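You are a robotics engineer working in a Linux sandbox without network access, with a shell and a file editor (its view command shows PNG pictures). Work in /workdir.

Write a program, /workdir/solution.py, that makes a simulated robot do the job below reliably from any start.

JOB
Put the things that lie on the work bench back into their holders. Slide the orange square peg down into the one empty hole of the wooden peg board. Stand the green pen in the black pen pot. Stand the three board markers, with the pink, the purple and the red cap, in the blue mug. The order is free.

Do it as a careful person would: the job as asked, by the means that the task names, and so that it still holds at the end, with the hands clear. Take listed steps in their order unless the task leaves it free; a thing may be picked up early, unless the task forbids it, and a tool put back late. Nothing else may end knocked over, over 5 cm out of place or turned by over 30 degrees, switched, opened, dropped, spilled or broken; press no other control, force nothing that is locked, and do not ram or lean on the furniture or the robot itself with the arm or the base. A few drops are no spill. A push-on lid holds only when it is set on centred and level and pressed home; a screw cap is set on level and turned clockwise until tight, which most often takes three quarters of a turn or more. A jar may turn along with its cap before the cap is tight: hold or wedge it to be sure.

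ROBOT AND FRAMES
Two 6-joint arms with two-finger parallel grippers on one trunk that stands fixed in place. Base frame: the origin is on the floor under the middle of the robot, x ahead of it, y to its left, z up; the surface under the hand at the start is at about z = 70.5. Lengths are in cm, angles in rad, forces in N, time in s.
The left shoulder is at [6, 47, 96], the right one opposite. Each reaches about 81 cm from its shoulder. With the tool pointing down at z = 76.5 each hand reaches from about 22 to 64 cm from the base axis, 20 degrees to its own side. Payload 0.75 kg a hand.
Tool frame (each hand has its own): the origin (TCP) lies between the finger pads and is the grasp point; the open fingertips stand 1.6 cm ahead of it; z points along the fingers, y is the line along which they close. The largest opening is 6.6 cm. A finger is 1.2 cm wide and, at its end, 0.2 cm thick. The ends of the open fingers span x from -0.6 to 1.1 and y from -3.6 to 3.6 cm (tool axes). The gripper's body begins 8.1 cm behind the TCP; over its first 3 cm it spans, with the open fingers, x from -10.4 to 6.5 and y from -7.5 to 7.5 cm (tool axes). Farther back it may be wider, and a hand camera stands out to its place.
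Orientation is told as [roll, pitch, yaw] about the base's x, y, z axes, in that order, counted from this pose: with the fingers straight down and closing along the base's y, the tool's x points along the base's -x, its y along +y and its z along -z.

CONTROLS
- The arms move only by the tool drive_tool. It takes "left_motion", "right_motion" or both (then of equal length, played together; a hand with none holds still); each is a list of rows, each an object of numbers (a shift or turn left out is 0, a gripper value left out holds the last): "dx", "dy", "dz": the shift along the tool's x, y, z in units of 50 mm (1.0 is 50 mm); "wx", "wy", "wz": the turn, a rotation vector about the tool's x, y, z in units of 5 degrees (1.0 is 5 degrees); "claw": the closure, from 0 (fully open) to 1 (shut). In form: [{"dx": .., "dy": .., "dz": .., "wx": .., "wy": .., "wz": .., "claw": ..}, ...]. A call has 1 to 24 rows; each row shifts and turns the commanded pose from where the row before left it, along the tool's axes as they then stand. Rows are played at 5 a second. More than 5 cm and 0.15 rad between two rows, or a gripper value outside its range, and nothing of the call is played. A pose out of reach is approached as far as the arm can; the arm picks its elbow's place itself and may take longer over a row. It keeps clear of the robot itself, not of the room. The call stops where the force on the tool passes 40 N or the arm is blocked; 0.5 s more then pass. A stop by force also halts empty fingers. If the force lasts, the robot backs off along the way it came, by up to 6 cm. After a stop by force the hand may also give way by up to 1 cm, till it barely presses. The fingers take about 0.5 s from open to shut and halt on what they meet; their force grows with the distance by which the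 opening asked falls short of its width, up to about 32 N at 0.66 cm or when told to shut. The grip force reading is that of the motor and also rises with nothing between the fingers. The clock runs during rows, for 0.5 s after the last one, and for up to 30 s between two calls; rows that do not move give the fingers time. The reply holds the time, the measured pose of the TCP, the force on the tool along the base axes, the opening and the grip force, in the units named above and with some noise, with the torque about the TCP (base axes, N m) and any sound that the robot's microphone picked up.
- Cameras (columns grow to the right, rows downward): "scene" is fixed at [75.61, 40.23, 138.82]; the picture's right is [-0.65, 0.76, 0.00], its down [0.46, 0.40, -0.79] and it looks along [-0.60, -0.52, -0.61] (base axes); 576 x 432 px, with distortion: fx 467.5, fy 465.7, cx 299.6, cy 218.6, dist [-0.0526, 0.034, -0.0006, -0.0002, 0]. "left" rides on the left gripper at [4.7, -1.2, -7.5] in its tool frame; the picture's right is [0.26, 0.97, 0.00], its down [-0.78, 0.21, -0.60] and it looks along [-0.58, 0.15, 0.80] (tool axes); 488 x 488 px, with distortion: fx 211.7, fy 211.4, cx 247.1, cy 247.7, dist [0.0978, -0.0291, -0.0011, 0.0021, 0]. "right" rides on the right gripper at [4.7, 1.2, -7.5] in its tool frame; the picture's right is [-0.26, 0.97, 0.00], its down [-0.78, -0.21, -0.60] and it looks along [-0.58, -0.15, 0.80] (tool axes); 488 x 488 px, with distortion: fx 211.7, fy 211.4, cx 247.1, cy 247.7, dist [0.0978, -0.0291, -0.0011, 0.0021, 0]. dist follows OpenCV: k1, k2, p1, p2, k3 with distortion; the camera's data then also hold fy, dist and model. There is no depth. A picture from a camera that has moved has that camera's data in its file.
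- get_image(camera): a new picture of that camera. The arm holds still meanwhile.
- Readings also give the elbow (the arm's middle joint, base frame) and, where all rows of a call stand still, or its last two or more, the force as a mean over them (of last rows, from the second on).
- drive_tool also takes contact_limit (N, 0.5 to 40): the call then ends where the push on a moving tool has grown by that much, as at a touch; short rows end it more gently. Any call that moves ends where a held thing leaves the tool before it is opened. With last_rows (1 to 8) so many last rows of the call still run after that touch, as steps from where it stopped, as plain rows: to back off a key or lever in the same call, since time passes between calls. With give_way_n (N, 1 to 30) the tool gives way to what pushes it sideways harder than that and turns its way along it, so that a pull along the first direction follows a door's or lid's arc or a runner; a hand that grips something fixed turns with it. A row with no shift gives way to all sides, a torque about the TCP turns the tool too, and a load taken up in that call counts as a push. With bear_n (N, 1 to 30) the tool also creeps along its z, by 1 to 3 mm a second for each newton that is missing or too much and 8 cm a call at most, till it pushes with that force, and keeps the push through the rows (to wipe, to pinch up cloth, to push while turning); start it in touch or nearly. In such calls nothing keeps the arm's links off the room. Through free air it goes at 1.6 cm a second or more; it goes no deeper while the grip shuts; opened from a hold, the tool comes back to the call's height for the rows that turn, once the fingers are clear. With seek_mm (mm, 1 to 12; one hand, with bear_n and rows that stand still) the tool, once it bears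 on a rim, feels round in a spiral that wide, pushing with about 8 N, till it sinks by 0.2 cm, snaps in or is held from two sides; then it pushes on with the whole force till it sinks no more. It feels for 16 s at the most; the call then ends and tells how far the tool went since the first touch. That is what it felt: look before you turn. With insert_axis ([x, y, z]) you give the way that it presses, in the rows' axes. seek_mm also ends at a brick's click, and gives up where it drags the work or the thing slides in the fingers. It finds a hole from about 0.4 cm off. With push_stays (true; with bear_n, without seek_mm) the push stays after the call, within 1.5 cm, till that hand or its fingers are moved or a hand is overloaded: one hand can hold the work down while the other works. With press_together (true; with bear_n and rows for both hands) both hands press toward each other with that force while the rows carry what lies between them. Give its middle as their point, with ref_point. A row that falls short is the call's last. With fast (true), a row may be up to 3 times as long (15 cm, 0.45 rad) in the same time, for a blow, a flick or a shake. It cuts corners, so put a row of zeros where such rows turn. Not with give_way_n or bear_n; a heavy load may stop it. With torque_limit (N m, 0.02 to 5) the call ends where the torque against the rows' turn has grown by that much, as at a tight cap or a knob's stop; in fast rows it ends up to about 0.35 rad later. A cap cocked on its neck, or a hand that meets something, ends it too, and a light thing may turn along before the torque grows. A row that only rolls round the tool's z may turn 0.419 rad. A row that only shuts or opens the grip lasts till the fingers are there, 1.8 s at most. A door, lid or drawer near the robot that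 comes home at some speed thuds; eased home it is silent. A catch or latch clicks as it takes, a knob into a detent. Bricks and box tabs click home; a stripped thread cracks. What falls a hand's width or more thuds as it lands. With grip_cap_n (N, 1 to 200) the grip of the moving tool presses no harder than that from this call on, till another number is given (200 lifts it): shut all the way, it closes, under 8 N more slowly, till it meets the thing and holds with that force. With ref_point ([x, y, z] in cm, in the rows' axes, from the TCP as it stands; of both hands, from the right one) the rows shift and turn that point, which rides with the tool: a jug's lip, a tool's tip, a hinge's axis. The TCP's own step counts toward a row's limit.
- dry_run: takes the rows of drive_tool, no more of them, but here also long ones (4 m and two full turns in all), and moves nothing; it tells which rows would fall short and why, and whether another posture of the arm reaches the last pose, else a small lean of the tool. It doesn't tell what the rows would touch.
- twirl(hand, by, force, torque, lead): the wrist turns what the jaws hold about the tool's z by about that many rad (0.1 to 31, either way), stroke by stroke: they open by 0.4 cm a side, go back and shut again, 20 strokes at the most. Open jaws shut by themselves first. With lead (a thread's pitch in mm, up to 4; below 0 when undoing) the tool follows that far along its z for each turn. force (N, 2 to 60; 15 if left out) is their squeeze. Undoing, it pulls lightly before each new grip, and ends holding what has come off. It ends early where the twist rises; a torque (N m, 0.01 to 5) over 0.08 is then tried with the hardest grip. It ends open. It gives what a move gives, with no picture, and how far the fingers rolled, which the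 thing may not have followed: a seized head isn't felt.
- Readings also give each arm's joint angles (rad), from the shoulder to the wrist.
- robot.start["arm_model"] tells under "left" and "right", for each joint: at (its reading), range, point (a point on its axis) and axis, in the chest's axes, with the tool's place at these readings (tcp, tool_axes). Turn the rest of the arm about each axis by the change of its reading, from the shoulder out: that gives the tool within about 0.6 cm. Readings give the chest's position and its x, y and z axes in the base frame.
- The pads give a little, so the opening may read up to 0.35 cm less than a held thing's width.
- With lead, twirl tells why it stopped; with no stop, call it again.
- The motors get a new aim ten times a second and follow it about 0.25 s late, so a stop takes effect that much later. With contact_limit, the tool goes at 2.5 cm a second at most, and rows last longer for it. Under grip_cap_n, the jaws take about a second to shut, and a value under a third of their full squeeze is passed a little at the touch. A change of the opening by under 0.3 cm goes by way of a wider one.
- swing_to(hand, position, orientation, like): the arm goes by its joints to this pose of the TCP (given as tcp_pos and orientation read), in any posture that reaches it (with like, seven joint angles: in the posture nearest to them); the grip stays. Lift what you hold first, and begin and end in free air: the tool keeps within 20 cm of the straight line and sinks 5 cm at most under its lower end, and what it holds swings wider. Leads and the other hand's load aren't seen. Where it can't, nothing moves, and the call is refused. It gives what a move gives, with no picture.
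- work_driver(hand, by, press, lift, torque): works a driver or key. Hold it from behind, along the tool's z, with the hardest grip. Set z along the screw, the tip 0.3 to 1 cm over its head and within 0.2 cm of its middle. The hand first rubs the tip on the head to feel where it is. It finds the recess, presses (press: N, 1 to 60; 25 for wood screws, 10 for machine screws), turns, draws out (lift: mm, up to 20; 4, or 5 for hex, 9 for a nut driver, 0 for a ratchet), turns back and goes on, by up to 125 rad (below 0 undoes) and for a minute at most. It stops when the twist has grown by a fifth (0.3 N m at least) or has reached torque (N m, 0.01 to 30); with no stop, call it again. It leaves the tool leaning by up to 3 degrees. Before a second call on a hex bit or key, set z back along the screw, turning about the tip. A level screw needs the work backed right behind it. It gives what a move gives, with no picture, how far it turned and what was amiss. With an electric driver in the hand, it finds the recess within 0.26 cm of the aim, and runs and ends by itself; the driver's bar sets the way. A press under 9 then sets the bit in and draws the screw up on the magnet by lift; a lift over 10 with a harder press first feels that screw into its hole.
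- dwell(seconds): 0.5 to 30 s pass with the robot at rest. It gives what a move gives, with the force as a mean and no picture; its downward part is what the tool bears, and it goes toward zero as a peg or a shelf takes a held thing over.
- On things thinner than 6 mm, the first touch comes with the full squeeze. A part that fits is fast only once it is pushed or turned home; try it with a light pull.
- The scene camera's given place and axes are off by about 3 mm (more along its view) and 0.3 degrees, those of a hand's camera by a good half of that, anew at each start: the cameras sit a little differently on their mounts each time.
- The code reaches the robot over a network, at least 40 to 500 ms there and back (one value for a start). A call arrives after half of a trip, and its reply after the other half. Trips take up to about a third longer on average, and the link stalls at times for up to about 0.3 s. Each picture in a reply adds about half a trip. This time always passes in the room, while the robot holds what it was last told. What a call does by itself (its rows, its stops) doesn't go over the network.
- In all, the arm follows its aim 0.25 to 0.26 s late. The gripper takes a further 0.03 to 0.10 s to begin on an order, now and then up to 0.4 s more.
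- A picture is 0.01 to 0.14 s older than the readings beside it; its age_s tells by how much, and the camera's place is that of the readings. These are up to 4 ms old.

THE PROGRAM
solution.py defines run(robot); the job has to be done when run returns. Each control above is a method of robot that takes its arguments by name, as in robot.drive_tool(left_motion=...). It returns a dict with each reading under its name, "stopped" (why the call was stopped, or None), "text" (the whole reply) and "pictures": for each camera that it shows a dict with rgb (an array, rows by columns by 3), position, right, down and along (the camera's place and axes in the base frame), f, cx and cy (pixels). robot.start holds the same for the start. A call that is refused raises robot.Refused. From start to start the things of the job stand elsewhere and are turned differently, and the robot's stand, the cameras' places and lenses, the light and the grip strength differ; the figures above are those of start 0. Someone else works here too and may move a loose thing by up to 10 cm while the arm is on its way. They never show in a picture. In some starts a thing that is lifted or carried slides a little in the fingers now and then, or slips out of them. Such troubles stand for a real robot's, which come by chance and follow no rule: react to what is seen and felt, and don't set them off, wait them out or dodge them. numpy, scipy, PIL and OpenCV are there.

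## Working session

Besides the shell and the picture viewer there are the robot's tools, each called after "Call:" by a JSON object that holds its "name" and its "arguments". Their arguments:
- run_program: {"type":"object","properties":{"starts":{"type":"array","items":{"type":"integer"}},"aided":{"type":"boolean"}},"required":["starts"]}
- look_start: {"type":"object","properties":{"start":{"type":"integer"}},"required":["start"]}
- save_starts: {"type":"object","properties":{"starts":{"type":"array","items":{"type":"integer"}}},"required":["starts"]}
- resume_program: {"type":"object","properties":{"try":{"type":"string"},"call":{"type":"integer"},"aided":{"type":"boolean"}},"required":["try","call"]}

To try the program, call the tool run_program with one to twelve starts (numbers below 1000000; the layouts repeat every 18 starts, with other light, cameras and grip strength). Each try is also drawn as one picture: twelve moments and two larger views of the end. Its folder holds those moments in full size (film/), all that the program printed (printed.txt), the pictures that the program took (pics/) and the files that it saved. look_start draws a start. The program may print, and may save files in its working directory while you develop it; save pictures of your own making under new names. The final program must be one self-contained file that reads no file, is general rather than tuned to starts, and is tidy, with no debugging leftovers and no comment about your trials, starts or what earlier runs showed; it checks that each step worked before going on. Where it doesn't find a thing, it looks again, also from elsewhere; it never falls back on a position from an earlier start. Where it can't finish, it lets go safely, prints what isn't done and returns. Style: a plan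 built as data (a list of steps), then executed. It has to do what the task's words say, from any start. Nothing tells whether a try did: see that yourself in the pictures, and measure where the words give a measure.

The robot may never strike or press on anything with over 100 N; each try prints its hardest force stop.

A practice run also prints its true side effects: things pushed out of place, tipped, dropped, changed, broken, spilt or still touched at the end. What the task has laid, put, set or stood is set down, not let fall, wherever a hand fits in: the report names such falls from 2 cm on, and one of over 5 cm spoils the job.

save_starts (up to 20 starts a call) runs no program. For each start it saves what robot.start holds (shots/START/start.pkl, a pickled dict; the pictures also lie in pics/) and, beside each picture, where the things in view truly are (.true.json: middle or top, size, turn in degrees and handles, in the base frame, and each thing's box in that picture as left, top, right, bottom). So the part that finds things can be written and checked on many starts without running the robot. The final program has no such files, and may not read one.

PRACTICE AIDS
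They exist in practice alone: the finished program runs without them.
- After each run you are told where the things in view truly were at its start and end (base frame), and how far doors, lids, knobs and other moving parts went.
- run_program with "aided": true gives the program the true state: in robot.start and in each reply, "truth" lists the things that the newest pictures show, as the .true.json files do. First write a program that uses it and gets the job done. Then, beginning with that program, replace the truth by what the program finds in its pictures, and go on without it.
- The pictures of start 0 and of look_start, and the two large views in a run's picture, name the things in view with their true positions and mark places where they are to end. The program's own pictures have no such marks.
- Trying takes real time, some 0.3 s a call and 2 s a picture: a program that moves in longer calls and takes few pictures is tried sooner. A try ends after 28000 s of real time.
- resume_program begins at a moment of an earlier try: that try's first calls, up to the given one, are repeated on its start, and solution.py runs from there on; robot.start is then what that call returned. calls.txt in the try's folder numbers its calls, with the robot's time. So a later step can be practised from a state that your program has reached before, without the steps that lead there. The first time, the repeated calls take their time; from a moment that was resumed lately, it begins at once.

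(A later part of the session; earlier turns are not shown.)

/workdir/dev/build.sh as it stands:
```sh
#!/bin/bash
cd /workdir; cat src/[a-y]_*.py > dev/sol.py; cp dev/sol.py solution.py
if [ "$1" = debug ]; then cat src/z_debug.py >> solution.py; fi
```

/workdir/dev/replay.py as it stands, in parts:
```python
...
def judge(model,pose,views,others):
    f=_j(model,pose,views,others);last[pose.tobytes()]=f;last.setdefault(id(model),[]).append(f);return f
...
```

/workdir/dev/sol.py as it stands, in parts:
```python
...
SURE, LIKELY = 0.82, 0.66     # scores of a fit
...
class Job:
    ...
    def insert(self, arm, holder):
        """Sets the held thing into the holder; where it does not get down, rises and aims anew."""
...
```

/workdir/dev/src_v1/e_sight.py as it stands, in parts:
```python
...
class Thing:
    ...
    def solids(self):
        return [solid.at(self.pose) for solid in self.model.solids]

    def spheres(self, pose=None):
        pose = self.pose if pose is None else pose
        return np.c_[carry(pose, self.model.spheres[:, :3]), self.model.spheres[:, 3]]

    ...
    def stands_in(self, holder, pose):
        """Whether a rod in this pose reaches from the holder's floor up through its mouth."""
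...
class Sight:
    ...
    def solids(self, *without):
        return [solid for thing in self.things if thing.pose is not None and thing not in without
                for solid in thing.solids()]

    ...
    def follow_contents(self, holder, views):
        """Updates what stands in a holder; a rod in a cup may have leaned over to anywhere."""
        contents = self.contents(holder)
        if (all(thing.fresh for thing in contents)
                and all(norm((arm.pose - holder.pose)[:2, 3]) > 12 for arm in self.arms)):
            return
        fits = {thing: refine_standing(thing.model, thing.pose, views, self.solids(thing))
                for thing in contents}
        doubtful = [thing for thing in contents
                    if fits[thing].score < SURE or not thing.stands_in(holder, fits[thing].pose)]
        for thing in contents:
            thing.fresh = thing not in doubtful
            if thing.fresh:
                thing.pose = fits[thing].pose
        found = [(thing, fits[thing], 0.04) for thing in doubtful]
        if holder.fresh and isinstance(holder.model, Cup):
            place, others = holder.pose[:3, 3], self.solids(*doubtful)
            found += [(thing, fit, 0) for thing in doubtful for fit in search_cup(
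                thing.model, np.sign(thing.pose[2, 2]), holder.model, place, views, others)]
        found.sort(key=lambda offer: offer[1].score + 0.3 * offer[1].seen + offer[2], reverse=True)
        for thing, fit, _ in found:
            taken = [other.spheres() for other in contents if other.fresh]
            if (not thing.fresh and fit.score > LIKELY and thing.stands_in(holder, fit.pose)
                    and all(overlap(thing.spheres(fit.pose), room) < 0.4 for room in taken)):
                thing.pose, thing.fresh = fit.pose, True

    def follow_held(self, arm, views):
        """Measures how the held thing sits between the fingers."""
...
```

```bash
cd /workdir; cat dev/diag2.py; cat src/c_models.py
```

```text
from logs import *
L=load_log('025_start323');true=L[50]['after']['things']['green pen'][0]
print(true)
for k in range(35,51):
    e=L[k];J=sight_of(e['before']);t,h=J.things['green pen'],J.things['pen pot'];V=[view_of(d,J) for d in e['views']];o=J.sight.solids(t)
    f=refine_standing(t.model,true,V,o)
    per=[judge(t.model,f.pose,[v],o) for v in V]
    S=search_cup(t.model,1,h.model,h.pose[:3,3],V,o);b=max(S,key=lambda f:f.score)
    print(k,'true %.2f'%f.score,' per',['s%.2f f%.2f seen%.2f n%d ang%.0f'%(p.support,p.fill,p.seen,len(t.model.seen_edges(f.pose,v,o)[0]),np.degrees(np.arccos(abs(unit(v.eye-f.pose[:3,3])@f.pose[:3,2])))) for p,v in zip(per,V)],'best %.2f d%.1f'%(b.score,norm(t.model.ends(b.pose)-t.model.ends(true)).max()),t.stands_in(h,b.pose))
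# ---------------------------------------------------------------- models of the things

OUTLINE, CREASE, MARK, WIRE = range(4)
LYING = about(EY, np.pi / 2)


class Model:
    """Edges and coloured spots by which a thing is known, and the room it takes."""

    glossy = 0.0    # an end face that is seen more flatly than this does not show its colour

    def __init__(self, anchor, stances, symmetry=1):
        self.anchor = anchor        # a colour and the place on the thing where it shows
        self.stances = stances      # the ways it can rest on the bench
        self.symmetry = symmetry    # how often it repeats in a full turn; 0 if round
        self.edges = np.zeros((0, 15))
        self.spots = np.zeros((0, 5))
        self.solids = []            # what it hides from sight
        self.inserts = []           # those of the solids that also hide its own edges
        self.spheres = None         # what the hands must keep clear of

    def edge(self, kind, colour, points, tangent, normal=EZ, other=EZ, radius=0.0):
        columns = [np.broadcast_to(v, points.shape) for v in (points, tangent, normal, other)]
        tail = np.tile([radius, kind, LAYERS.index(colour)], (len(points), 1))
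        self.edges = np.vstack([self.edges, np.hstack(columns + [tail])])

    def wire(self, colour, points, tangent, radius):
        for sign in (1, -1):
            self.edge(WIRE, colour, points, sign * tangent, radius=radius)

    def tube(self, colour, radius, low, high, step=0.4):
        self.wire(colour, np.arange(low + step / 2, high, step)[:, None] * EZ, EZ, radius)

    def end(self, colour, radius, height, facing, kind=OUTLINE, count=20):
        ring = circle(count)
        self.edge(kind, colour, ring * radius + height * EZ, np.cross(EZ, ring), ring, facing * EZ)

    def box(self, colour, half, rounding, step):
        for axis, a, b in product(range(3), (1, -1), (1, -1)):
            along, first, second = np.roll(np.eye(3), -axis, 0)
            length = half[axis] - 0.15
            places = np.linspace(-length, length, int(2 * length / step) + 2)[:, None] * along
            self.edge(OUTLINE, colour, places + (a * first + b * second) * (half - rounding), along,
                      a * first, b * second, rounding)

    def panel(self, kind, colour, centre, half, step):
        for out in circle(4):
            along = np.cross(EZ, out)
            length = np.abs(along) @ half - 0.2
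            places = np.linspace(-length, length, int(2 * length / step) + 2)[:, None] * along
            self.edge(kind, colour, places + out * half + centre, along, EZ, out)

    def spot(self, colour, weight, points):
        points = np.atleast_2d(points)
        tail = np.tile([LAYERS.index(colour), weight / len(points)], (len(points), 1))
        self.spots = np.vstack([self.spots, np.hstack([points, tail])])

    def is_on_bench(self, pose):
        return any(np.allclose(pose[2], stance[2], atol=0.02) for stance in self.stances)

    def is_toppled(self, pose):
        return abs(pose[2, 2] - self.stances[0][2, 2]) > 0.5

    def spots_for(self, poses, view):
        return carry(poses, self.spots[:, :3])

    def looks_right(self, pose, views, others):
        return True

    def seen_edges(self, pose, view, others):
        """Points on the edges in sight, their outward directions and their colours."""
        points, tangent, normal, other = np.split(self.edges[:, :12], 4, 1)
        radius, kind, layer = self.edges[:, 12:].T
        offset = points - carry(inverse(pose), view.eye)
        sight = unit(offset)
        side = np.cross(tangent, sight)
        nearness = np.minimum(radius / (norm(np.cross(tangent, offset)) + 1e-6), 1)[:, None]
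        first, second = ((face * sight).sum(1) < -0.02 - self.glossy * np.abs(face[:, 2])
                         for face in (normal, other))
        shown = np.select([kind == OUTLINE, kind == CREASE, kind == MARK],
                          [first != second, first & second, (normal * sight).sum(1) < -0.25], True)
        shown &= (norm(side) > 0.12) & (nearness[:, 0] < 0.8)
        hint = np.where(np.isin(kind, (CREASE, MARK))[:, None], other, normal + other)
        side = unit(side) * np.where(kind == WIRE, 1, np.sign((side * hint).sum(1)))[:, None]
        side = side * np.sqrt(1 - nearness ** 2) + nearness * np.cross(tangent, side)
        points = carry(pose, points + side * radius[:, None])[shown]
        seen = view.sees(points, [*others, *(solid.at(pose) for solid in self.inserts)])
        return (points[seen], (side[shown] @ pose[:3, :3].T)[seen], layer[shown][seen].astype(int),
                seen.mean() if len(seen) else 0.0)


class Rod(Model):
    """A long thing along its z. grips: (end that goes down, distance from the other end, cost)."""

    square = False

    def __init__(self, anchor, length, radius, grips):
        super().__init__(anchor, [frame(LYING, (0, 0, BENCH + radius))])
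        self.length, self.radius, self.grips = length, radius, grips
        self.solids = [Solid.around(drum(radius * 1.05, [-length / 2, length / 2], 8))]
        self.spheres = balls(np.linspace(-EZ, EZ, 18) * (length - radius) / 2, radius)

    def spots_for(self, poses, view):
        """On a round rod the spots beside the axis are laid across the line of sight."""
        if self.square:
            return super().spots_for(poses, view)
        across = unit(np.cross(poses[..., :3, 2], poses[..., :3, 3] - view.eye))
        return carry(poses, self.spots[:, :3] * EZ) + self.spots[:, 1:2] * across[..., None, :]

    def ends(self, pose):
        return carry(pose, [-self.length / 2 * EZ, self.length / 2 * EZ])

    def at_rest(self, pose):
        """How it comes to rest when it is let go in this pose just above the bench."""
        stance = min(self.stances, key=lambda stance: abs(abs(pose[2, 2]) - stance[2, 2]))
        x, y, _ = pose[:3, 0 if stance[2, 2] > 0.5 else 2]
        return frame(about(EZ, np.arctan2(y, x)), pose[:3, 3] * (1, 1, 0)) @ stance


class Marker(Rod):
    """Its cap lies toward its z. Light can make pink look red, so the tint counts for little."""

    def __init__(self, colour, tint):
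        super().__init__((colour, 5 * EZ), 14.25, 0.87,
                         [(1, 2.0, 0.0), (1, 2.8, 0.3), (-1, 2.2, 1.2)])
        self.tube("white", 0.85, -6.5, 2.8)
        self.tube(colour, 0.9, 3.0, 7.0, 0.3)
        self.end(colour, 0.85, 7.1, 1)
        self.end(colour, 0.88, 2.9, -1, MARK)
        self.end(colour, 0.8, -6.65, 1, MARK)
        self.end(colour, 0.75, -7.1, -1)
        self.spot("white", 0.4, corners([0], [-0.4, 0.4], np.linspace(-5, 2, 6)))
        self.spot(colour, 0.32, corners([0], [0], [3.8, 5, 6.4]))
        self.spot(tint, 0.08, corners([0], [0], [4.4, 5.7]))
        self.spot(colour, 0.25, corners([0], [-0.4, 0, 0.4], [-7.05]))
        self.spot(colour, -0.15, corners([0], [-1.4, 1.4], [-7.05]))
        self.spot(colour, -0.3, corners([0], [0], [0.5, 1.8, 8.2]))
        self.spot(colour, -0.3, corners([0], [-1.7, 1.7], [4, 6]))


class Pen(Rod):
    def __init__(self):
        super().__init__(("green", 2 * EZ), 14.2, 0.5,
                         [(-1, 2.2, 0.0), (-1, 2.9, 0.3), (1, 3.0, 1.5)])
        self.tube("green", 0.5, -1.9, 5.9, 0.3)
        self.tube("dark", 0.45, -5.0, -2.1)
        self.end("green", 0.48, -2.0, -1, MARK)
        self.end("green", 0.45, 6.0, 1, MARK)
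        self.spot("green", 0.75, corners([0], [0], np.linspace(-1.5, 5.5, 8)))
        self.spot("dark", 0.25, corners([0], [0], [-4.6, -3.7, -2.8]))
        self.spot("green", -0.3, corners([0], [0], [-4, -3, 7]))
        self.spot("green", -0.7, corners([0], [-1.4, 1.4], [-1, 2, 5]))


def post(centre, heights):
    return balls(corners([-0.8, 0.8], [-0.8, 0.8], heights) + centre, 0.45)


class Peg(Rod):
    square, glossy = True, 0.55

    def __init__(self):
        super().__init__(("orange", 0 * EZ), 7.5, 1.1, [(1, 2.0, 0.0), (-1, 2.0, 0.0)])
        self.stances.insert(0, frame(None, (0, 0, BENCH + 3.75)))
        self.symmetry = 2
        self.box("orange", np.array([1.1, 1.1, 3.75]), 0.15, 0.3)
        self.spot("orange", 1.0, corners([-0.6, 0.6], [-0.6, 0.6], [-3.2, -1, 1, 2.6]))
        self.spot("orange", -0.6, corners([0], [0], [-6, 6]))
        self.solids = [Solid.around(corners([-1.1, 1.1], [-1.1, 1.1], [-3.75, 3.75]))]
        self.spheres = post(0, np.linspace(-3.4, 3.4, 7))


class Cup(Model):
    def __init__(self, anchor, radius, height, floor, inner):
        super().__init__(anchor, [frame(None, (0, 0, BENCH))], 0)
        self.height, self.floor, self.inner = height, floor, inner
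        self.solids = [Beaker.around(drum(radius, [0, height], 16))]
        self.spheres = balls(drum(radius - 0.2, np.arange(height - 0.2, 0, -1.5), 22), 0.3)


class Mug(Cup):
    """Its handle points along its x."""

    HANDLE = circle(14)[np.r_[-4:5]][:, [0, 2, 1]] * 2.5 + (4.6, 0, 5.4)

    def __init__(self):
        super().__init__(("grey", 9.5 * EZ), 3.9, 9.5, 1.0, 3.45)
        ring = circle(48)
        self.tube("blue", 3.88, 0.8, 8.5)
        self.end("blue", 3.8, 0.2, -1, count=40)
        self.edge(MARK, "grey", ring * 3.8 + 9.5 * EZ, np.cross(EZ, ring), EZ, ring)
        self.spot("grey", 0.7, circle(12) * 3.3 + 9.5 * EZ)
        self.spot("grey", -0.5, circle(12) * 4.5 + 9.5 * EZ)
        self.spot("blue", 0.7, circle(8) * 2.6 + 1.0 * EZ)
        self.spheres = np.vstack([self.spheres, balls(self.HANDLE, 1.0)])

    def oriented(self, pose, views, others):
        """The pose turned so that the handle lies where the pictures show blue."""
        turned = pose @ frame(about(EZ, np.arange(36) * np.pi / 18))
        points = carry(turned, self.HANDLE[2:-2]).reshape(-1, 3)
        votes, body = np.zeros(len(points)), self.solids[0].at(pose)
        for view in views:
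            behind = view.eye + 2 * (points - view.eye)
            clear = view.sees(points, others) & ~body.hides(view.eye, behind, 0.2)
            votes += clear * (view.read(view.project(points)[None], LAYERS.index("blue"))[0] - 0.4)
        votes = votes.reshape(36, -1).sum(1)
        return turned[np.argmax(votes + 0.3 * (np.arange(36) == 0))]


class Pot(Cup):
    def __init__(self):
        super().__init__(("grey", 0.7 * EZ), 4.0, 9.8, 0.7, 3.6)
        ring = circle(48)
        self.wire("dark", ring * 3.82 + 9.6 * EZ, np.cross(EZ, ring), 0.2)
        self.end("grey", 3.95, 0.1, -1, count=48)
        self.end("grey", 3.95, 0.7, 1, count=48)
        self.spot("grey", 0.8, circle(12) * 3.2 + 0.6 * EZ)
        self.spot("dark", 0.4, circle(24) * 3.82 + 9.6 * EZ)
        self.spot("grey", -0.8, circle(12) * 4.9 + 0.4 * EZ)


class Board(Model):
    """The peg board; empty is the place of the empty hole along its y, once that is known."""

    height, floor, HOLES = 3.4, 0.8, (-5.5, 0.0, 5.5)

    def __init__(self, empty=None):
        top = self.height
        super().__init__(("beige", top * EZ + 2.5 * EX), [frame(None, (0, 0, BENCH))], 2)
        self.empty = empty
        self.panel(OUTLINE, "beige", top * EZ, np.array([3.45, 8.95, 0]), 0.6)
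        self.panel(CREASE, "crease", top * EZ, np.array([3.45, 8.95, 0]), 0.6)
        self.spot("beige", 1.0, corners([-2.6, 2.6], np.linspace(-8, 8, 7), [top]))
        self.spot("beige", -0.6, corners([-4.5, 4.5], [-7, 0, 7], [top]))
        self.spot("beige", -0.4, corners([-2, 2], [-10, 10], [top]))
        self.solids = [Solid.around(corners([-3.5, 3.5], [-9, 9], [0, top]))]
        self.spheres = balls(
            corners(np.linspace(-3, 3, 5), np.linspace(-8.5, 8.5, 13), [top - 0.6]), 0.7)
        for place in self.HOLES:
            if place == empty:
                self.panel(MARK, "shade", (0, place, top), 1.25 * (EX + EY), 0.15)
                continue
            self.spheres = np.vstack([self.spheres, post(place * EY, np.linspace(top, 8, 5))])
            if empty is not None:
                self.inserts.append(Solid.around(
                    corners([-1.1, 1.1], [place - 1.1, place + 1.1], [top, 8.3])))
        self.solids += self.inserts

    def spots_for(self, poses, view):
        """The spots beside the board lie down on the bench on those sides that face the camera."""
        spots = self.spots[:, :3]
        outward = np.sign(spots) * (np.abs(spots) > (3.5, 9, np.inf))
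        eyes = carry(inverse(poses), view.eye)[..., None, :]
        facing = (outward * (eyes - spots)).sum(-1, keepdims=True) > 0
        return carry(poses, spots) - facing * self.height * EZ

    def emptiness(self, pose, views, others):
        """For each hole: a dark opening speaks for it, the colour of a peg above it against."""
        votes, heights = np.zeros(len(self.HOLES)), [self.height, 5.5, 7.5]
        for view, (index, place) in product(views, enumerate(self.HOLES)):
            points = carry(pose, corners([-0.6, 0.6], [place - 0.6, place + 0.6], heights))
            pixels = view.project(points)[None]
            blue, white, shade = (view.read(pixels, LAYERS.index(name))[0]
                                  for name in ("blue", "white", "shade"))
            opening = shade * (1 - blue) * (points[:, 2] < BENCH + 4)
            votes[index] += (view.sees(points, others) * (opening - blue - white)).mean()
        return votes

    def looks_right(self, pose, views, others):
        """Pegs in two of its holes tell it from other things of the same wood."""
        return np.median(self.emptiness(pose, views, others)) < -0.05


# ---------------------------------------------------------------- fitting models to pictures

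SURE, LIKELY = 0.82, 0.66     # scores of a fit


@dataclass
class Fit:
    pose: np.ndarray
    support: float      # how well the edges in sight agree with the pictures, 0 to 1
    fill: float         # how well the colours in sight agree
    seen: float         # the largest share of the edges that one picture has in sight
    shifts: list = ()   # for each picture, by how many pixels it shows the thing out of place

    @property
    def score(self):
        return (2 * self.support + min(self.fill + 0.2, 1.1)) / 3 * (self.seen > 0.25)


def freedom(shifts, turns):
    """Rows of (shift, turn) in which a pose may change; their lengths are the expected sizes."""
    return np.array([np.r_[s, 0, 0, 0] for s in shifts] + [np.r_[0, 0, 0, t] for t in turns])


def on_bench(model, size):
    return freedom([size * EX, size * EY], [size * 0.3 * EZ] if model.symmetry else [])


def edge_profiles(view, pixels, normals, layer, window):
    """Places along each edge point's normal; how sharply the picture changes there, and how
    well the change fits the edge's colour."""
    step = max(0.5, window / 12)
    half, wide = int(np.ceil(window / step)), 5
    places = np.arange(-half - wide, half + wide + 1) * step
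    line = pixels[:, None] + places[:, None] * normals[:, None]
    colours, values = view.read(line), view.read(line, layer[:, None])
    inner, outer = colours[:, wide - 2:-wide - 2], colours[:, wide + 2:2 - wide]
    change = norm(inner - outer) / ((inner + outer).mean(-1) / 2 + 60)
    inside = maximum_filter1d(values, wide, 1)[:, 2:2 * half + 3]
    outside = minimum_filter1d(values, wide, 1)[:, -2 * half - 3:-2]
    return places[wide:-wide], change, ramp(inside - outside, 0.05, 0.5)


def edge_offsets(view, pixels, normals, layer, window):
    """For each edge point: how far along its normal the picture's edge lies, and how sure."""
    places, change, fitting = edge_profiles(view, pixels, normals, layer, window)
    response = change * (0.08 + fitting)
    peak = np.argmax(response * np.exp(-(places / window) ** 2), 1)
    rows = np.arange(len(peak))
    near = np.abs(np.arange(len(places)) - peak[:, None]) <= 3
    near = near * np.maximum(response - 0.6 * response[rows, peak][:, None], 0)
    trust = ramp(change[rows, peak], 0.04, 0.2) * (0.2 + 0.8 * fitting[rows, peak])
    return near @ places / (near.sum(1) + 1e-9), trust


def edge_pixels(view, points, outward):
    pixels = view.project(points)
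    across = (view.project(points + 0.01 * outward) - pixels) / 0.01
    return pixels, unit(across), norm(across)


def judge(model, pose, views, others):
    support, fill, seen = np.array([0.0, 1.0]), np.array([0.0, 0.05]), 0.0
    colours, weights = model.spots[:, 3:].T
    for view in views:
        points, outward, layer, share = model.seen_edges(pose, view, others)
        if len(points) < 6:
            continue
        pixels, normals, scale = edge_pixels(view, points, outward)
        _, change, fitting = edge_profiles(view, pixels, normals, layer,
                                           np.clip(0.08 * np.median(scale), 0.5, 2))
        agreement = (ramp(change, 0.04, 0.16) * (0.25 + 0.75 * fitting)).max(1)
        # A faint edge with its colour on both sides tells nothing either way.
        sides = view.read(pixels[:, None] + normals[:, None] * [[-2.5], [2.5]], layer[:, None])
        telling = 1 - 0.85 * np.isin(layer, FAINT) * ramp(sides.min(1), 0.1, 0.5)
        support += agreement @ telling, telling.sum()
        spots = model.spots_for(pose, view)
        counted = weights * view.sees(spots, others)
        shown = view.read(view.project(spots)[None], colours)[0]
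        fill += shown @ counted, counted[counted > 0].sum()
        seen = max(seen, share)
    return Fit(pose, support[0] / support[1], fill[0] / fill[1], seen)


def refine(model, guess, views, moves, reach, others=(), pivot=None):
    """Fits the model's edges to the views, changing the guess only by the given moves."""
    free = len(moves)
    pivot = guess[:3, 3] if pivot is None else pivot
    state, pose = np.zeros(free + 3 * len(views)), guess
    for span in np.r_[np.geomspace(reach, 0.15, 7), 0.15, 0.15]:
        weight, pull = np.eye(len(state)), -state
        for index, view in enumerate(views):
            points, outward, layer, _ = model.seen_edges(pose, view, others)
            if len(points) < 6:
                continue
            pixels, normals, scale = edge_pixels(view, points, outward)
            own = slice(free + 3 * index, free + 3 * index + 3)
            jacobian = np.zeros((len(points), len(state)))
            lever = points - pivot - state[:free] @ moves[:, :3]
            jacobian[:, :free] = scale[:, None] * np.c_[outward, np.cross(lever, outward)] @ moves.T
            # Each picture may show the thing a little too fat and a little shifted.
            jacobian[:, own] = np.c_[np.full(len(points), 0.4),
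                                     view.slack_at(pivot) * scale[:, None] * normals]
            pixels = pixels + normals * (jacobian[:, own] @ state[own])[:, None]
            window = np.clip(span * np.median(scale), 2.5, 40)
            offset, trust = edge_offsets(view, pixels, normals, layer, window)
            trust = trust / (1 + (offset / (0.4 * window)) ** 2)
            weighted = jacobian.T * trust * 60 / max(len(points), 40)
            weight += weighted @ jacobian
            pull = pull + weighted @ offset
        state = state + np.linalg.solve(weight, pull)
        change = state[:free] @ moves
        pose = frame(None, pivot) @ twist(change) @ frame(None, -pivot) @ guess
    fit = judge(model, pose, views, others)
    fit.shifts = [own[1:] * view.slack_at(pivot) * view.focal / norm(pivot - view.eye)
                  for view, own in zip(views, state[free:].reshape(-1, 3))]
    return fit


def best_guesses(model, poses, view, count):
    """The poses, well apart from each other, at which the model's spots match the view best."""
    pixels = view.project(model.spots_for(poses, view))
    scores = (view.read(pixels, model.spots[:, 3]) * view.within(pixels)) @ model.spots[:, 4]
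    for _ in range(count):
        best = np.argmax(scores)
        if scores[best] < 0.3:
            return
        yield poses[best]
        scores[norm(poses[:, :3, 3] - poses[best, :3, 3]) < 1.5] = 0


def in_work_area(points):
    return (points[..., 0] > 16) & (points[..., 0] < 70) & (np.abs(points[..., 1]) < 70)


def wood_around(model, pose, view, others):
    """The share of wood in what the view shows of the bench's level close around a thing."""
    outline = carry(pose, model.spheres[:, :3]) * (1, 1, 0) + BENCH * EZ
    points = (outline[::3, None] + 2.2 * circle(8)).reshape(-1, 3)
    points = points[view.sees(points, [*others, *(solid.at(pose) for solid in model.solids)], 0.4)]
    columns, rows = view.project(points).astype(int).T
    return (view.wood[rows, columns].sum() + 1) / (len(points) + 2)


def search(model, view, views, others):
    """Fits to all views of the model resting on the bench where one view shows its colour."""
    colour, spot = model.anchor
    pixels = np.argwhere(view.layers[LAYERS.index(colour)] * view.open_area > 0.35)[:, ::-1]
    yaws = np.arange(0, 2 * np.pi / model.symmetry, np.pi / 24) if model.symmetry else [0.0]
    for stance in model.stances if len(pixels) else ():
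        height = carry(stance, spot)[2]
        anchors = view.on_level(pixels, height)
        anchors = np.unique(np.round(2 * anchors[in_work_area(anchors), :2]), axis=0) / 2
        anchors = np.random.default_rng(0).permutation(anchors)[:30000 // len(yaws)]
        if not len(anchors):
            continue
        rotations = (about(EZ, yaws) @ stance[:3, :3])[:, None]
        poses = frame(rotations, np.c_[anchors, np.full(len(anchors), height)] - rotations @ spot)
        standing = len(model.stances) > 1 and stance[2, 2] > 0.5
        for guess in best_guesses(model, poses.reshape(-1, 4, 4), view, 5):
            for turn in (0, 0.5, -0.5) if standing else (0,):
                turned = frame(about(EZ, turn) @ guess[:3, :3], guess[:3, 3])
                fit = refine(model, turned, [view], on_bench(model, 2.0), 1.0, others)
                if fit.score > 0.5 and len(views) > 1:
                    fit = refine(model, fit.pose, views, on_bench(model, 1.0), 0.7, others)
                if (fit.score > 0.5 and wood_around(model, fit.pose, view, others) > 0.25
                        and model.looks_right(fit.pose, views, others)):
                    yield fit


def candidates(model, poses, views, others, count):
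    """Those of a rod's poses, well apart from each other, that suit the colours in all views."""
    colours, weights = model.spots[:, 3:].T
    weights = weights * np.where(np.isin(colours, FAINT), 0.35, 1)
    scores, ends = np.zeros(len(poses)), model.ends(poses)
    for view in views:
        spots = model.spots_for(poses, view)
        seen = view.sees(spots.reshape(-1, 3), others).reshape(len(poses), -1)
        scores += (seen * (view.read(view.project(spots), colours) - 0.3 * (weights > 0))) @ weights
    for _ in range(count):
        best = np.argmax(scores)
        yield poses[best]
        scores[norm(ends - ends[best]).max(-1) < 1.3] = -np.inf


def pointing(axes, middles):
    """Poses whose z lies along these axes and whose x points as far down as it can."""
    across = unit(np.cross(axes, 1e-3 * EX - EZ))
    return frame(np.stack([np.cross(across, axes), across, axes], -1), middles)


def refine_standing(model, guess, views, others):
    ends = model.ends(guess)
    moves = freedom([0.5 * EX, 0.5 * EY, 0.15 * EZ], [0.06 * EX, 0.06 * EY])
    return refine(model, guess, views, moves, 0.6, others, ends[np.argmin(ends[:, 2])])


def search_cup(model, upward, cup, place, views, others):
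    """Fits of a rod that stands anyhow in the cup at this place; upward is 1 or -1 for its z."""
    disc = np.vstack([0 * EZ, circle(7) / 3, circle(14) / 1.5, circle(28)])
    disc = disc * (cup.inner - model.radius)
    feet = np.repeat(disc, len(disc), 0) + cup.floor * EZ
    axes = unit(np.tile(disc, (len(disc), 1)) + cup.height * EZ - feet)
    feet = feet + place + model.radius * norm(axes[:, :2])[:, None] * EZ
    poses = pointing(upward * axes, feet + axes * model.length / 2)
    return [refine_standing(model, guess, views, others)
            for guess in candidates(model, poses, views, others, 6)]


def search_aslant(model, views, others):
    """Fits of a rod that lies or leans on something, from where two views show its colour."""
    colour, spot = model.anchor
    layer, (first, second) = LAYERS.index(colour), views
    pixels = np.argwhere(first.layers[layer] * first.open_area > 0.5)[:, ::-1]
    pixels = np.random.default_rng(0).permutation(pixels)[:400]
    if not len(pixels):
        return []
    anchors = np.vstack([first.on_level(pixels, BENCH + up) for up in np.arange(0.5, 12, 0.5)])
    shown = (second.read(second.project(anchors)[None], layer)[0] > 0.4) & in_work_area(anchors)
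    anchors = np.random.default_rng(0).permutation(np.unique(anchors[shown].round(), axis=0))[:40]
    axes = np.vstack([np.cos(slope) * circle(48) + np.sin(slope) * EZ
                      for slope in np.arange(-7, 8) * 0.14])
    poses = pointing(axes, anchors[:, None] - spot[2] * axes).reshape(-1, 4, 4)
    poses = poses[model.ends(poses)[..., 2].min(-1) > BENCH - 0.3]
    if not len(poses):
        return []
    fits = [refine_aslant(model, guess, views, others, 1.2)
            for guess in candidates(model, poses, views, others, 4)]
    return [fit for fit in fits if model.ends(fit.pose)[:, 2].max() > BENCH + model.radius + 1.2]


def refine_aslant(model, guess, views, others, size):
    turns = guess[:3, :2 + model.square].T
    return refine(model, guess, views, freedom(size * np.eye(3), 0.2 * size * turns), size, others)


def fit_held(model, pose, tool, views, others):
    """The fit of a rod between the tool's fingers, where it may have slid and turned."""
    x, y, z = tool[:3, :3].T
    moves = freedom([0.4 * x, 0.1 * y, 0.25 * z], [0.02 * x, 0.12 * y, 0.02 * z])
    pivot = carry(tool, 0.8 * EZ)
    best = refine(model, pose, views, moves, 0.7, others, pivot)
    if best.score < SURE:
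        slip, turn, depth = corners(np.arange(-3, 3.1, 0.5), np.arange(-22, 23) * 0.07,
                                    [-0.6, 0, 0.6]).T
        poses = (frame(about(y, turn), pivot + depth[:, None] * z)
                 @ shifted(pose, slip[:, None] * pose[:3, 2] - pivot))
        fit = max((refine(model, guess, views, moves, 0.7, others, pivot)
                   for guess in candidates(model, poses, views, others, 5)), key=lambda f: f.score)
        if fit.score > best.score + 0.1:
            return fit
    return best
```

```bash
cd /workdir; pkill -f mc2.py; cat /tmp/tidy.py; cp -r src dev/src_v2; cd dev; sed -i "s/\['s%.2f f%.2f seen%.2f n%d ang%.0f'%(p.support,/['S%.2f s%.2f f%.2f seen%.2f n%d ang%.0f'%(p.score,p.support,/" diag2.py; time python diag2.py; cat replay.py logs.py
```

```text
import pathlib
def sub(name, *pairs):
    p = pathlib.Path("/workdir/src") / name
    s = p.read_text()
    for old, new in pairs:
        assert s.count(old) == 1, (name, old, s.count(old))
        s = s.replace(old, new)
    p.write_text(s)

sub("b_pictures.py",
 ('''"""Gives the pose, how well the grain matches, on how many samples, and the pose's weight."""''',
  '''"""Gives the pose, how well the grain matches, on how many samples, and their weight."""'''),
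 ('''        tries = [self.align(0, rays, grain, frame(turns[i] @ guess[:3, :3], guess[:3, 3]), guess, 12)
                 for i in np.argsort(-scores)[:span]]
''','''        starts = frame(turns[np.argsort(-scores)[:span]] @ guess[:3, :3], guess[:3, 3])
        tries = [self.align(0, rays, grain, start, guess, 12) for start in starts]
'''))

sub("c_models.py",
 ('''        super().__init__(("green", 2 * EZ), 14.2, 0.5, [(-1, 2.2, 0.0), (-1, 2.9, 0.3), (1, 3.0, 1.5)])
''','''        super().__init__(("green", 2 * EZ), 14.2, 0.5,
                         [(-1, 2.2, 0.0), (-1, 2.9, 0.3), (1, 3.0, 1.5)])
'''),
 ('''        votes = np.zeros(len(points))
        for view in views:
            behind = view.eye + 2 * (points - view.eye)
            clear = view.sees(points, others) & ~self.solids[0].at(pose).hides(view.eye, behind, 0.2)
''','''        votes, body = np.zeros(len(points)), self.solids[0].at(pose)
        for view in views:
            behind = view.eye + 2 * (points - view.eye)
            clear = view.sees(points, others) & ~body.hides(view.eye, behind, 0.2)
'''),
 ('''        self.spheres = balls(corners(np.linspace(-3, 3, 5), np.linspace(-8.5, 8.5, 13), [top - 0.6]), 0.7)
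''','''        self.spheres = balls(
            corners(np.linspace(-3, 3, 5), np.linspace(-8.5, 8.5, 13), [top - 0.6]), 0.7)
'''),
 ('''        votes = np.zeros(len(self.HOLES))
        for view, (index, place) in product(views, enumerate(self.HOLES)):
            points = carry(pose, corners([-0.6, 0.6], [place - 0.6, place + 0.6], [self.height, 5.5, 7.5]))
''','''        votes, heights = np.zeros(len(self.HOLES)), [self.height, 5.5, 7.5]
        for view, (index, place) in product(views, enumerate(self.HOLES)):
            points = carry(pose, corners([-0.6, 0.6], [place - 0.6, place + 0.6], heights))
'''),
 ('''        fill += view.read(view.project(spots)[None], colours)[0] @ counted, counted[counted > 0].sum()
''','''        shown = view.read(view.project(spots)[None], colours)[0]
        fill += shown @ counted, counted[counted > 0].sum()
'''),
 ('''"""Fits of a rod that lies on or leans against something, from where two views show its colour."""''',
  '''"""Fits of a rod that lies or leans on something, from where two views show its colour."""'''),
 ('''        slip, turn, depth = corners(np.arange(-3, 3.1, 0.5), np.arange(-22, 23) * 0.07, [-0.6, 0, 0.6]).T
''','''        slip, turn, depth = corners(np.arange(-3, 3.1, 0.5), np.arange(-22, 23) * 0.07,
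                                    [-0.6, 0, 0.6]).T
'''))

sub("d_arms.py",
 ('''FINGER = Solid.around(np.vstack([corners([-half, half], across, [along]) for along, half, across in (
    (FINGERTIP, 0.6, (0.0, 0.22)), (-5.2, 2.7, (0.85, 3.0)), (-7.3, 2.7, (1.1, 3.0)))]))
''','''FINGER = Solid.around(np.vstack([corners([-0.6, 0.6], [0.0, 0.22], [FINGERTIP]),
                                 corners([-2.7, 2.7], [0.85, 3.0], [-5.2]),
                                 corners([-2.7, 2.7], [1.1, 3.0], [-7.3])]))
'''),
 ('''    return [FINGER.at(frame(about(EZ, turn)) @ frame(None, opening / 2 * EY)) for turn in (0, np.pi)]
''','''    return [FINGER.at(frame(about(EZ, turn)) @ frame(None, opening / 2 * EY))
            for turn in (0, np.pi)]
'''),
 ('''        upper = self.base @ frame(about(EZ, -self.side * swing) @ about(EY, lean), shoulder(self.side))
''','''        turn = about(EZ, -self.side * swing) @ about(EY, lean)
        upper = self.base @ frame(turn, shoulder(self.side))
'''),
 ('''            reply = self.robot.drive_tool(**{self.hand + "_motion": rows[first:first + 24]}, **options)
''','''            reply = self.robot.drive_tool(**{self.hand + "_motion": rows[first:first + 24]})
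'''),
 ('''    def drive(self, rows, **options):''', '''    def drive(self, rows):'''),
 ('''"""Sinks the last bit to the goal; where the fingers meet something, stops pressing on it."""''',
  '''"""Sinks the last bit to the goal; where the fingers meet something, stops pressing."""'''),
 ('''                                    orientation=angles.tolist(), like=np.insert(joints, 2, 0).tolist())
''','''                                    orientation=angles.tolist(),
                                    like=np.insert(joints, 2, 0).tolist())
'''),
 ('''    SPREAD = np.array(2 * ([0.05] * 6 + [0.15] * 3 + [0.003] * 3) + [0.6] * 3 + [0.005] * 3 + [0.012])
''','''    SPREAD = np.array(2 * ([0.05] * 6 + [0.15] * 3 + [0.003] * 3)   # each arm's joints and mount
                      + [0.6] * 3 + [0.005] * 3 + [0.012])          # the robot's place; the scale
'''))

sub("e_sight.py",
 ('''        # In one picture a standing peg can look like a lying one; it is safer to take it for standing.
        offers = [(fit.score - (LIKELY if gone else SURE) - 0.1 * model.is_toppled(fit.pose), fit.pose)
                  for fit in fits]
''','''        needed = LIKELY if gone else SURE
        # In one picture a standing peg can look like a lying one; standing is the safer guess.
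        offers = [(fit.score - needed - 0.1 * model.is_toppled(fit.pose), fit.pose) for fit in fits]
'''),
 ('''            taken = [other.spheres() for other in self.things if other.pose is not None
                     and other.holder is not thing and (other.fresh or other not in lost)]
            if not thing.fresh and all(overlap(thing.spheres(pose), other) < 0.2 for other in taken):
''','''            taken = [other.spheres() for other in self.things if other.pose is not None
                     and other.holder is not thing and (other.fresh or other not in lost)]
            if not thing.fresh and all(overlap(thing.spheres(pose), room) < 0.2 for room in taken):
'''),
 ('''                    and all(overlap(thing.spheres(fit.pose), other) < 0.4 for other in taken)):''',
  '''                    and all(overlap(thing.spheres(fit.pose), room) < 0.4 for room in taken)):'''),
 ('''            others = self.solids(*doubtful)
            found += [(thing, fit, 0) for thing in doubtful for fit in search_cup(
                thing.model, np.sign(thing.pose[2, 2]), holder.model, holder.pose[:3, 3], views, others)]
''','''            place, others = holder.pose[:3, 3], self.solids(*doubtful)
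            found += [(thing, fit, 0) for thing in doubtful for fit in search_cup(
                thing.model, np.sign(thing.pose[2, 2]), holder.model, place, views, others)]
'''),
 ('''"""Measures the held thing against the holder right beside it, on which the views are pinned."""''',
  '''"""Measures the held thing against the holder beside it, on which the views are pinned."""'''),
 ('''        fit = refine(holder.model, holder.pose, views, on_bench(holder.model, 0.3), 0.3, self.solids(holder))
''','''        moves = on_bench(holder.model, 0.3)
        fit = refine(holder.model, holder.pose, views, moves, 0.3, self.solids(holder))
'''))

sub("f_planner.py",
 ('''        as_read = forward(arm.side, joints)[1]
''','''        as_read = forward(arm.side, joints)[1]
        platform = PLATFORM[np.abs(PLATFORM[:, 1] - as_read[0, 1, 3]) < 30]
'''),
 ('''            hand_gap(as_read, arm.body, PLATFORM[np.abs(PLATFORM[:, 1] - as_read[0, 1, 3]) < 30]) + 0.1,
''','''            hand_gap(as_read, arm.body, platform) + 0.1,
'''),
 ('''"""The best way to leave a thing that is held with this grip on one of the seats, or None."""''',
  '''"""The best way to leave a thing, held with this grip, on one of the seats, or None."""'''),
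 ('''        others = np.vstack([balls(np.reshape(self.snags, (-1, 3)), 0.4)]
                           + [other.spheres() for other in self.sight.contents(holder) if other is not thing])
''','''        others = [other.spheres() for other in self.sight.contents(holder) if other is not thing]
        others = np.vstack([balls(np.reshape(self.snags, (-1, 3)), 0.4), *others])
'''),
 ('''            gaps = np.min([segment_gap(others, starts + up * EZ, starts + up * EZ + rod.length * axes)
''','''            heads = starts + rod.length * axes
            gaps = np.min([segment_gap(others, starts + up * EZ, heads + up * EZ)
'''),
 ('''        gaps = segment_gap(spheres * [1, 1, 0, 1], *np.moveaxis(ends * [1, 1, 1e-3], 1, 0)) - model.radius
''','''        flat = ends * [1, 1, 1e-3]
        gaps = segment_gap(spheres * [1, 1, 0, 1], flat[:, 0], flat[:, 1]) - model.radius
'''),
 ('''        costs = strain(joints) + 2 * tilt * (1 - np.cos(heading - turn)) + np.abs(tilt - 0.3 - turn / 4)
''','''        costs = (strain(joints) + 2 * tilt * (1 - np.cos(heading - turn))
                 + np.abs(tilt - 0.3 - turn / 4))
'''),
 ('''                path.extend(start + eased(count)[:, None] * (end - start) if (end != start).any() else [])
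''','''                if (end != start).any():
                    path.extend(start + eased(count)[:, None] * (end - start))
'''))

sub("g_job.py",
 ('''"""The joint angles, of those to wait in, at which the arm hides least of the bench from this eye."""''',
  '''"""Of the joint angles to wait in, those that hide least of the bench from this eye."""'''),
 ('''            ("peg board", Board()), ("blue mug", Mug()), ("pen pot", Pot()),
            ("orange peg", Peg()), ("green pen", Pen()), ("pink marker", Marker("reddish", "pink")),
            ("purple marker", Marker("purple", "purple")), ("red marker", Marker("reddish", "red")))}
''','''            ("peg board", Board()), ("blue mug", Mug()), ("pen pot", Pot()),
            ("orange peg", Peg()), ("green pen", Pen()),
            ("pink marker", Marker("reddish", "pink")),
            ("purple marker", Marker("purple", "purple")),
            ("red marker", Marker("reddish", "red")))}
'''),
 ('''"""Arms and joint angles to look from: first down at where the things were, then all round."""''',
  '''"""Arms and joint angles to look from: down at where the things were, then all round."""'''),
 ('''"""Goes straight down in stages to this height above the seat; stops at what is in the way."""''',
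  '''"""Goes straight down in stages to this height above the seat; stops at an obstacle."""'''),
 ('''            if not arm.settle(foot, goal, 0.25, 0.3, 2) and norm(carry(arm.pose, foot) - goal) > 0.6:
''','''            arm.settle(foot, goal, 0.25, 0.3, 2)
            if norm(carry(arm.pose, foot) - goal) > 0.6:
'''),
 ('''    if any(job.attempt(job.get_to_know_bench) for _ in range(TRIES)):
        for _ in range(ROUNDS):
            for step in open_steps():
                any(job.attempt(job.put, things[step.thing], things[step.holder]) for _ in range(TRIES))
            job.attempt(job.review)
            if not open_steps():
                break
    any(job.attempt(job.park) for _ in range(TRIES))
''','''    def persist(action, *arguments):
        return any(job.attempt(action, *arguments) for _ in range(TRIES))

    if persist(job.get_to_know_bench):
        for _ in range(ROUNDS):
            for step in open_steps():
                persist(job.put, things[step.thing], things[step.holder])
            job.attempt(job.review)
            if not open_steps():
                break
    persist(job.park)
'''))
[[ 0.59  0.78  0.21 54.35]
 [-0.74  0.62 -0.25 24.91]
 [-0.33 -0.    0.94 78.07]
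 [ 0.    0.    0.    1.  ]]
35 true 0.26  per ['S0.26 s0.29 f0.00 seen0.41 n33 ang41'] best 0.27 d3.8 True
36 true 0.25  per ['S0.25 s0.28 f0.00 seen0.41 n33 ang41'] best 0.27 d1.1 True
37 true 0.25  per ['S0.00 s0.00 f0.00 seen0.00 n0 ang54', 'S0.25 s0.28 f-0.00 seen0.40 n32 ang41'] best 0.26 d1.2 True
38 true 0.63  per ['S0.94 s0.89 f0.85 seen0.44 n36 ang61', 'S0.25 s0.27 f0.00 seen0.40 n32 ang41'] best 0.65 d0.2 True
39 true 0.39  per ['S0.50 s0.47 f0.36 seen0.61 n49 ang37', 'S0.23 s0.24 f0.00 seen0.44 n36 ang46'] best 0.61 d4.4 True
40 true 0.31  per ['S0.39 s0.54 f-0.12 seen0.28 n22 ang43', 'S0.25 s0.27 f0.00 seen0.40 n32 ang42'] best 0.53 d5.8 True
41 true 0.26  per ['S0.00 s0.00 f0.00 seen0.00 n0 ang54', 'S0.26 s0.28 f-0.00 seen0.41 n33 ang41'] best 0.28 d1.2 True
42 true 0.64  per ['S0.95 s0.90 f0.86 seen0.44 n36 ang61', 'S0.25 s0.28 f0.00 seen0.41 n33 ang41'] best 0.65 d6.4 True
43 true 0.24  per ['S0.00 s0.00 f0.00 seen0.00 n0 ang49', 'S0.24 s0.27 f0.00 seen0.41 n33 ang41'] best 0.26 d0.6 True
44 true 0.24  per ['S0.00 s0.00 f0.00 seen0.00 n0 ang53', 'S0.24 s0.26 f0.00 seen0.40 n32 ang41'] best 0.26 d0.5 True
45 true 0.25  per ['S0.00 s0.00 f0.00 seen0.00 n5 ang38', 'S0.25 s0.27 f0.00 seen0.41 n33 ang41'] best 0.40 d2.0 True
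46 true 0.32  per ['S0.36 s0.36 f0.17 seen0.59 n48 ang56', 'S0.24 s0.26 f0.00 seen0.41 n33 ang45'] best 0.62 d4.0 True
47 true 0.26  per ['S0.00 s0.00 f0.00 seen0.00 n0 ang56', 'S0.26 s0.29 f0.00 seen0.41 n33 ang41'] best 0.27 d1.2 True
48 true 0.26  per ['S0.00 s0.00 f0.00 seen0.00 n0 ang58', 'S0.26 s0.29 f0.00 seen0.41 n33 ang41'] best 0.27 d1.1 True
49 true 0.26  per ['S0.00 s0.00 f0.00 seen0.00 n0 ang45', 'S0.26 s0.29 f0.00 seen0.41 n33 ang41'] best 0.26 d1.2 True
50 true 0.67  per ['S0.91 s0.86 f0.83 seen0.62 n51 ang59', 'S0.26 s0.28 f0.00 seen0.41 n33 ang41'] best 0.68 d0.1 True
from logs import *
import sol,time
# replay.py RUN [thing span look...] : sequential replay of the tracker, with errors against truth
def true_centres(T,base):
    o={}
    for t in T or []:
        if 'centre' in t: o.setdefault(t['name'],[]).append((carry(base,t['centre']),t))
    return o
def err(t,C):
    n={'orange peg':'square peg','green pen':'pen','blue mug':'mug'}.get(t.name,'board marker' if 'marker' in t.name else t.name)
    if n not in C or t.pose is None: return np.nan
    p=t.pose[:3,3]
    if 'marker' in n: p=carry(t.pose,[0,0,-0.875])
    if n=='mug': return min(norm((c-1.9*about(EZ,np.radians(x['yaw']))[:,0]-p)[:2]) for c,x in C[n])
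    if n in('pen pot','peg board'): return min(norm((c-p)[:2]) for c,x in C[n])
    return min(norm(c-p) for c,x in C[n])
last={}
_j=sol.judge
def judge(model,pose,views,others):
    f=_j(model,pose,views,others);last[pose.tobytes()]=f;last.setdefault(id(model),[]).append(f);return f
sol.judge=judge
def replay(run,show=None,upto=999):
    L=load_log(run);prev=None;tiles=[]
    for k,e in enumerate(L[:upto+1]):
        J=sight_of(e['before'])
        if prev:
            for n,t in J.things.items():
                b,a=e['before']['things'][n],L[k-1]['after']['things'][n]
                if b[0] is not None and a[0] is not None and np.allclose(b[0],a[0]) or k==1: t.pose,t.model,t.fresh=prev.things[n].pose,prev.things[n].model,prev.things[n].fresh
            for a,p in zip(J.arms,prev.arms):
                if a.load and p.load and a.load.name==p.load.name: a.grip=p.grip
        V=[view_of(d,J) for d in e['views']];last.clear();t0=time.time();J.sight.update(V);t0=time.time()-t0
        C=true_centres(e['truth'],L[-1]['after']['arms'][0]['base']);out=[]
        for n,t in J.things.items():
            fs=last.get(id(t.model),[]);f=last.get(t.pose.tobytes()) if t.pose is not None else None
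            f=f or (max(fs,key=lambda f:f.score) if fs else Fit(None,0,0,0))
            tag='H' if any(a.load is t for a in J.arms) else 'S' if t.holder else ''
            out.append('%s%s%s %.2f%s e%.1f'%(n.split()[0][:4] if 'marker' in n else n.split()[1][:4],tag,'' if t.fresh else '?',f.score,'*' if len(fs)>1 else '',err(t,C)))
        print('%2d %d %.1fs'%(k,len(V),t0),' | '.join(out),flush=True);prev=J
        if show and k in show[2]:
            t=[t for n,t in J.things.items() if show[0] in n]
            for v in V:
                im=tile(v,J,t[0].pose[:3,3] if t and t[0].pose is not None else None,400,show[1]);cv2.putText(im,str(k),(4,16),0,0.6,(255,255,255),2);tiles.append(im)
    if tiles: sheet(tiles,4)
if __name__=='__main__':
    sh=(sys.argv[2],float(sys.argv[3]),list(map(int,sys.argv[4:]))) if len(sys.argv)>2 else None
    replay(sys.argv[1],sh,max(sh[2]) if sh else 999)
import sys,pickle,glob
from sol import *
np.set_printoptions(precision=2,suppress=True,linewidth=200)
def rundir(r): return glob.glob(f'/workdir/runs/{r}*')[0]
def load_log(r): return pickle.load(open(rundir(r)+'/log.pkl','rb'))
def view_of(d,J):
    p=d['pose'];v=View(dict(rgb=cv2.imdecode(d['rgb'],1),position=p[:3,3],right=p[:3,0],down=p[:3,1],along=p[:3,2],f=d['focal'][0],fy=d['focal'][1],cx=d['centre'][0],cy=d['centre'][1],dist=d['dist']),[],d['slack'],15 if d['slack']<0.1 else np.inf)
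    if d['slack']>0.1: v.screens=[s for a in J.arms for s in a.solids(a.joints)]+[PLATFORM_BODY]
    else:
        a=min(J.arms,key=lambda a:norm(a.pose[:3,3]-v.eye));v.screens=[f.at(a.pose) for f in fingers(a.opening)]
    v.wood_hue=d['hue'];return v
class Rb: pass
from base import load
def sight_of(st):
    r=Rb();r.start=load(0);r.Refused=KeyError;J=Job(r)
    for n,(p,h,f,e) in st['things'].items():
        t=J.things[n];t.pose,t.holder,t.fresh=p,J.things.get(h),f
        if n=='peg board': t.model=Board(e)
    for a,d in zip(J.arms,st['arms']):
        for k,v in d.items(): setattr(a,k,v)
        a.load=J.things.get(d['load'])
    return J
def draw(im,view,model,pose,k,col,others=()):
    p,o,l,_=model.seen_edges(pose,view,others)
    for u in view.project(p): cv2.circle(im,tuple(((u+.5)*k-.5).round().astype(int).tolist()),1 if k>2.5 else 0,col,-1) if k>2.5 else cv2.rectangle(im,tuple(((u+.5)*k-.5).round().astype(int).tolist()),tuple(((u+.5)*k+.5).round().astype(int).tolist()),col,-1)
def tile(v,J,centre=None,size=480,span=None,marks=True):
    if centre is None: k=size/v.size[1];u=v.size/2
    else:
        k=float(np.clip(size/(span*v.focal[0]/norm(centre-v.eye)),size/488,8));u=v.project(centre)
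    im=cv2.resize(v.rgb.astype(np.uint8),None,fx=k,fy=k,interpolation=cv2.INTER_CUBIC)
    for t in J.things.values():
        if t.pose is not None and marks: draw(im,v,t.model,t.pose,k,(0,255,0) if t.fresh else (255,255,0),J.sight.solids(t))
    return cv2.getRectSubPix(im,(size,size),tuple((u*k).tolist()))
def sheet(tiles,cols,name='/workdir/dev/a.png'):
    tiles=tiles+[tiles[0]*0]*(-len(tiles)%cols)
    cv2.imwrite(name,np.vstack([np.hstack(tiles[i:i+cols]) for i in range(0,len(tiles),cols)])[...,::-1])
real	0m19.617s
user	0m20.547s
sys	0m0.215s
```

```bash
cd /workdir; cat > /tmp/sub.py <<'EOF'
import pathlib
def sub(name, *pairs):
    p = pathlib.Path("/workdir/src") / name
    s = p.read_text()
    for old, new in pairs:
        assert s.count(old) == 1, (name, old, s.count(old))
        s = s.replace(old, new)
    p.write_text(s)
EOF
cat > /tmp/e1.py <<'EOF'
import sys; sys.path.insert(0,'/tmp')
from sub import sub
sub("e_sight.py",
('''            taken = [other.spheres() for other in contents if other.fresh]
            if (not thing.fresh and fit.score > LIKELY and thing.stands_in(holder, fit.pose)
''','''            taken = [other.spheres() for other in contents if other.fresh]
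            # The nearest view may vouch alone for what the far one sees only through mesh.
            close_up = judge(thing.model, fit.pose, views[:1], self.solids(*doubtful))
            if (not thing.fresh and (fit.score > LIKELY or close_up.score > SURE)
                    and thing.stands_in(holder, fit.pose)
'''))
EOF
python /tmp/e1.py; dev/build.sh; cd dev; python replay.py 025_start323 2>&1 | sed -n 33,44p | cut -c1-260
```

```text
32 2 5.0s boar 0.74* e0.6 | mug 0.95 e0.1 | pot 0.93 e0.5 | pegS 0.00 e0.8 | penH? 0.64* e0.8 | pinkS 0.95 e0.5 | purpS 0.92* e0.2 | redS 0.73* e1.6
33 2 1.8s boar 0.84 e0.5 | mug 0.94 e0.2 | pot 0.91 e0.4 | pegS 0.00 e0.7 | penH? 0.55* e0.7 | pinkS 0.00 e0.5 | purpS 0.00 e0.1 | redS 0.00 e1.5
34 2 2.6s boar 0.73* e0.6 | mug 0.97 e0.3 | pot 0.91 e0.4 | pegS 0.00 e0.8 | penS 0.82* e0.5 | pinkS 0.00 e0.6 | purpS 0.00 e0.2 | redS 0.00 e1.5
35 1 0.9s boar 0.79* enan | mug 0.97 e0.2 | pot 0.90 e0.5 | pegS 0.00 e0.8 | penS 0.00 e0.6 | pinkS 0.00 e0.5 | purpS 0.00 e0.1 | redS 0.00 e1.5
36 1 0.9s boar 0.79* enan | mug 0.97 e0.2 | pot 0.91 e0.5 | pegS 0.00 e0.8 | penS 0.00 e0.6 | pinkS 0.00 e0.5 | purpS 0.00 e0.1 | redS 0.00 e1.5
37 2 3.1s boar 0.82* e0.6 | mug 0.90 e0.3 | pot 0.91 e0.5 | pegS 0.00 e0.8 | penS 0.00 e0.6 | pinkS 0.96 e0.5 | purpS 0.84* e0.3 | redS 0.83* e0.5
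38 2 3.6s boar 0.86 e0.5 | mug 1.01 e0.1 | pot 0.90 e0.4 | pegS 0.00 e0.8 | penS 0.00 e0.5 | pinkS 0.36* e0.4 | purpS 0.67* e0.3 | redS 0.00* e0.3
39 2 2.9s boar 0.80* e0.5 | mug 0.98 e0.2 | pot 0.94 e0.5 | pegS 0.00 e0.8 | penS 0.88* e0.9 | pinkS 0.00 e0.4 | purpS 0.00 e0.4 | redS 0.00 e0.3
40 2 0.8s boar 0.86 e0.5 | mug 0.97 e0.2 | pot 0.93 e0.5 | pegS 0.00 e0.8 | penS 0.00 e0.9 | pinkS 0.00 e0.4 | purpS 0.00 e0.3 | redS 0.00 e0.3
41 2 3.9s boar 0.84 e0.5 | mug 0.97 e0.2 | pot 0.75* e0.6 | pegS 0.00 e0.7 | penS 0.00 e1.3 | pinkS 0.87 e0.4 | purpS 0.84* e0.3 | redS? 0.92* e0.3
42 2 1.9s boar 0.87 e0.5 | mug 1.01 e0.1 | pot 0.90 e0.4 | pegS 0.00 e0.8 | penS 0.00 e0.9 | pinkS 0.84 e0.4 | purpS 0.87 e0.3 | redS 0.80* e0.4
43 2 1.4s boar 0.72* e0.5 | mug 0.99 e0.3 | pot 0.90 e0.5 | pegS 0.00 e0.7 | penS 0.00 e1.0 | pinkS 0.00 e0.5 | purpS 0.00 e0.5 | redS 0.00 e0.6
```

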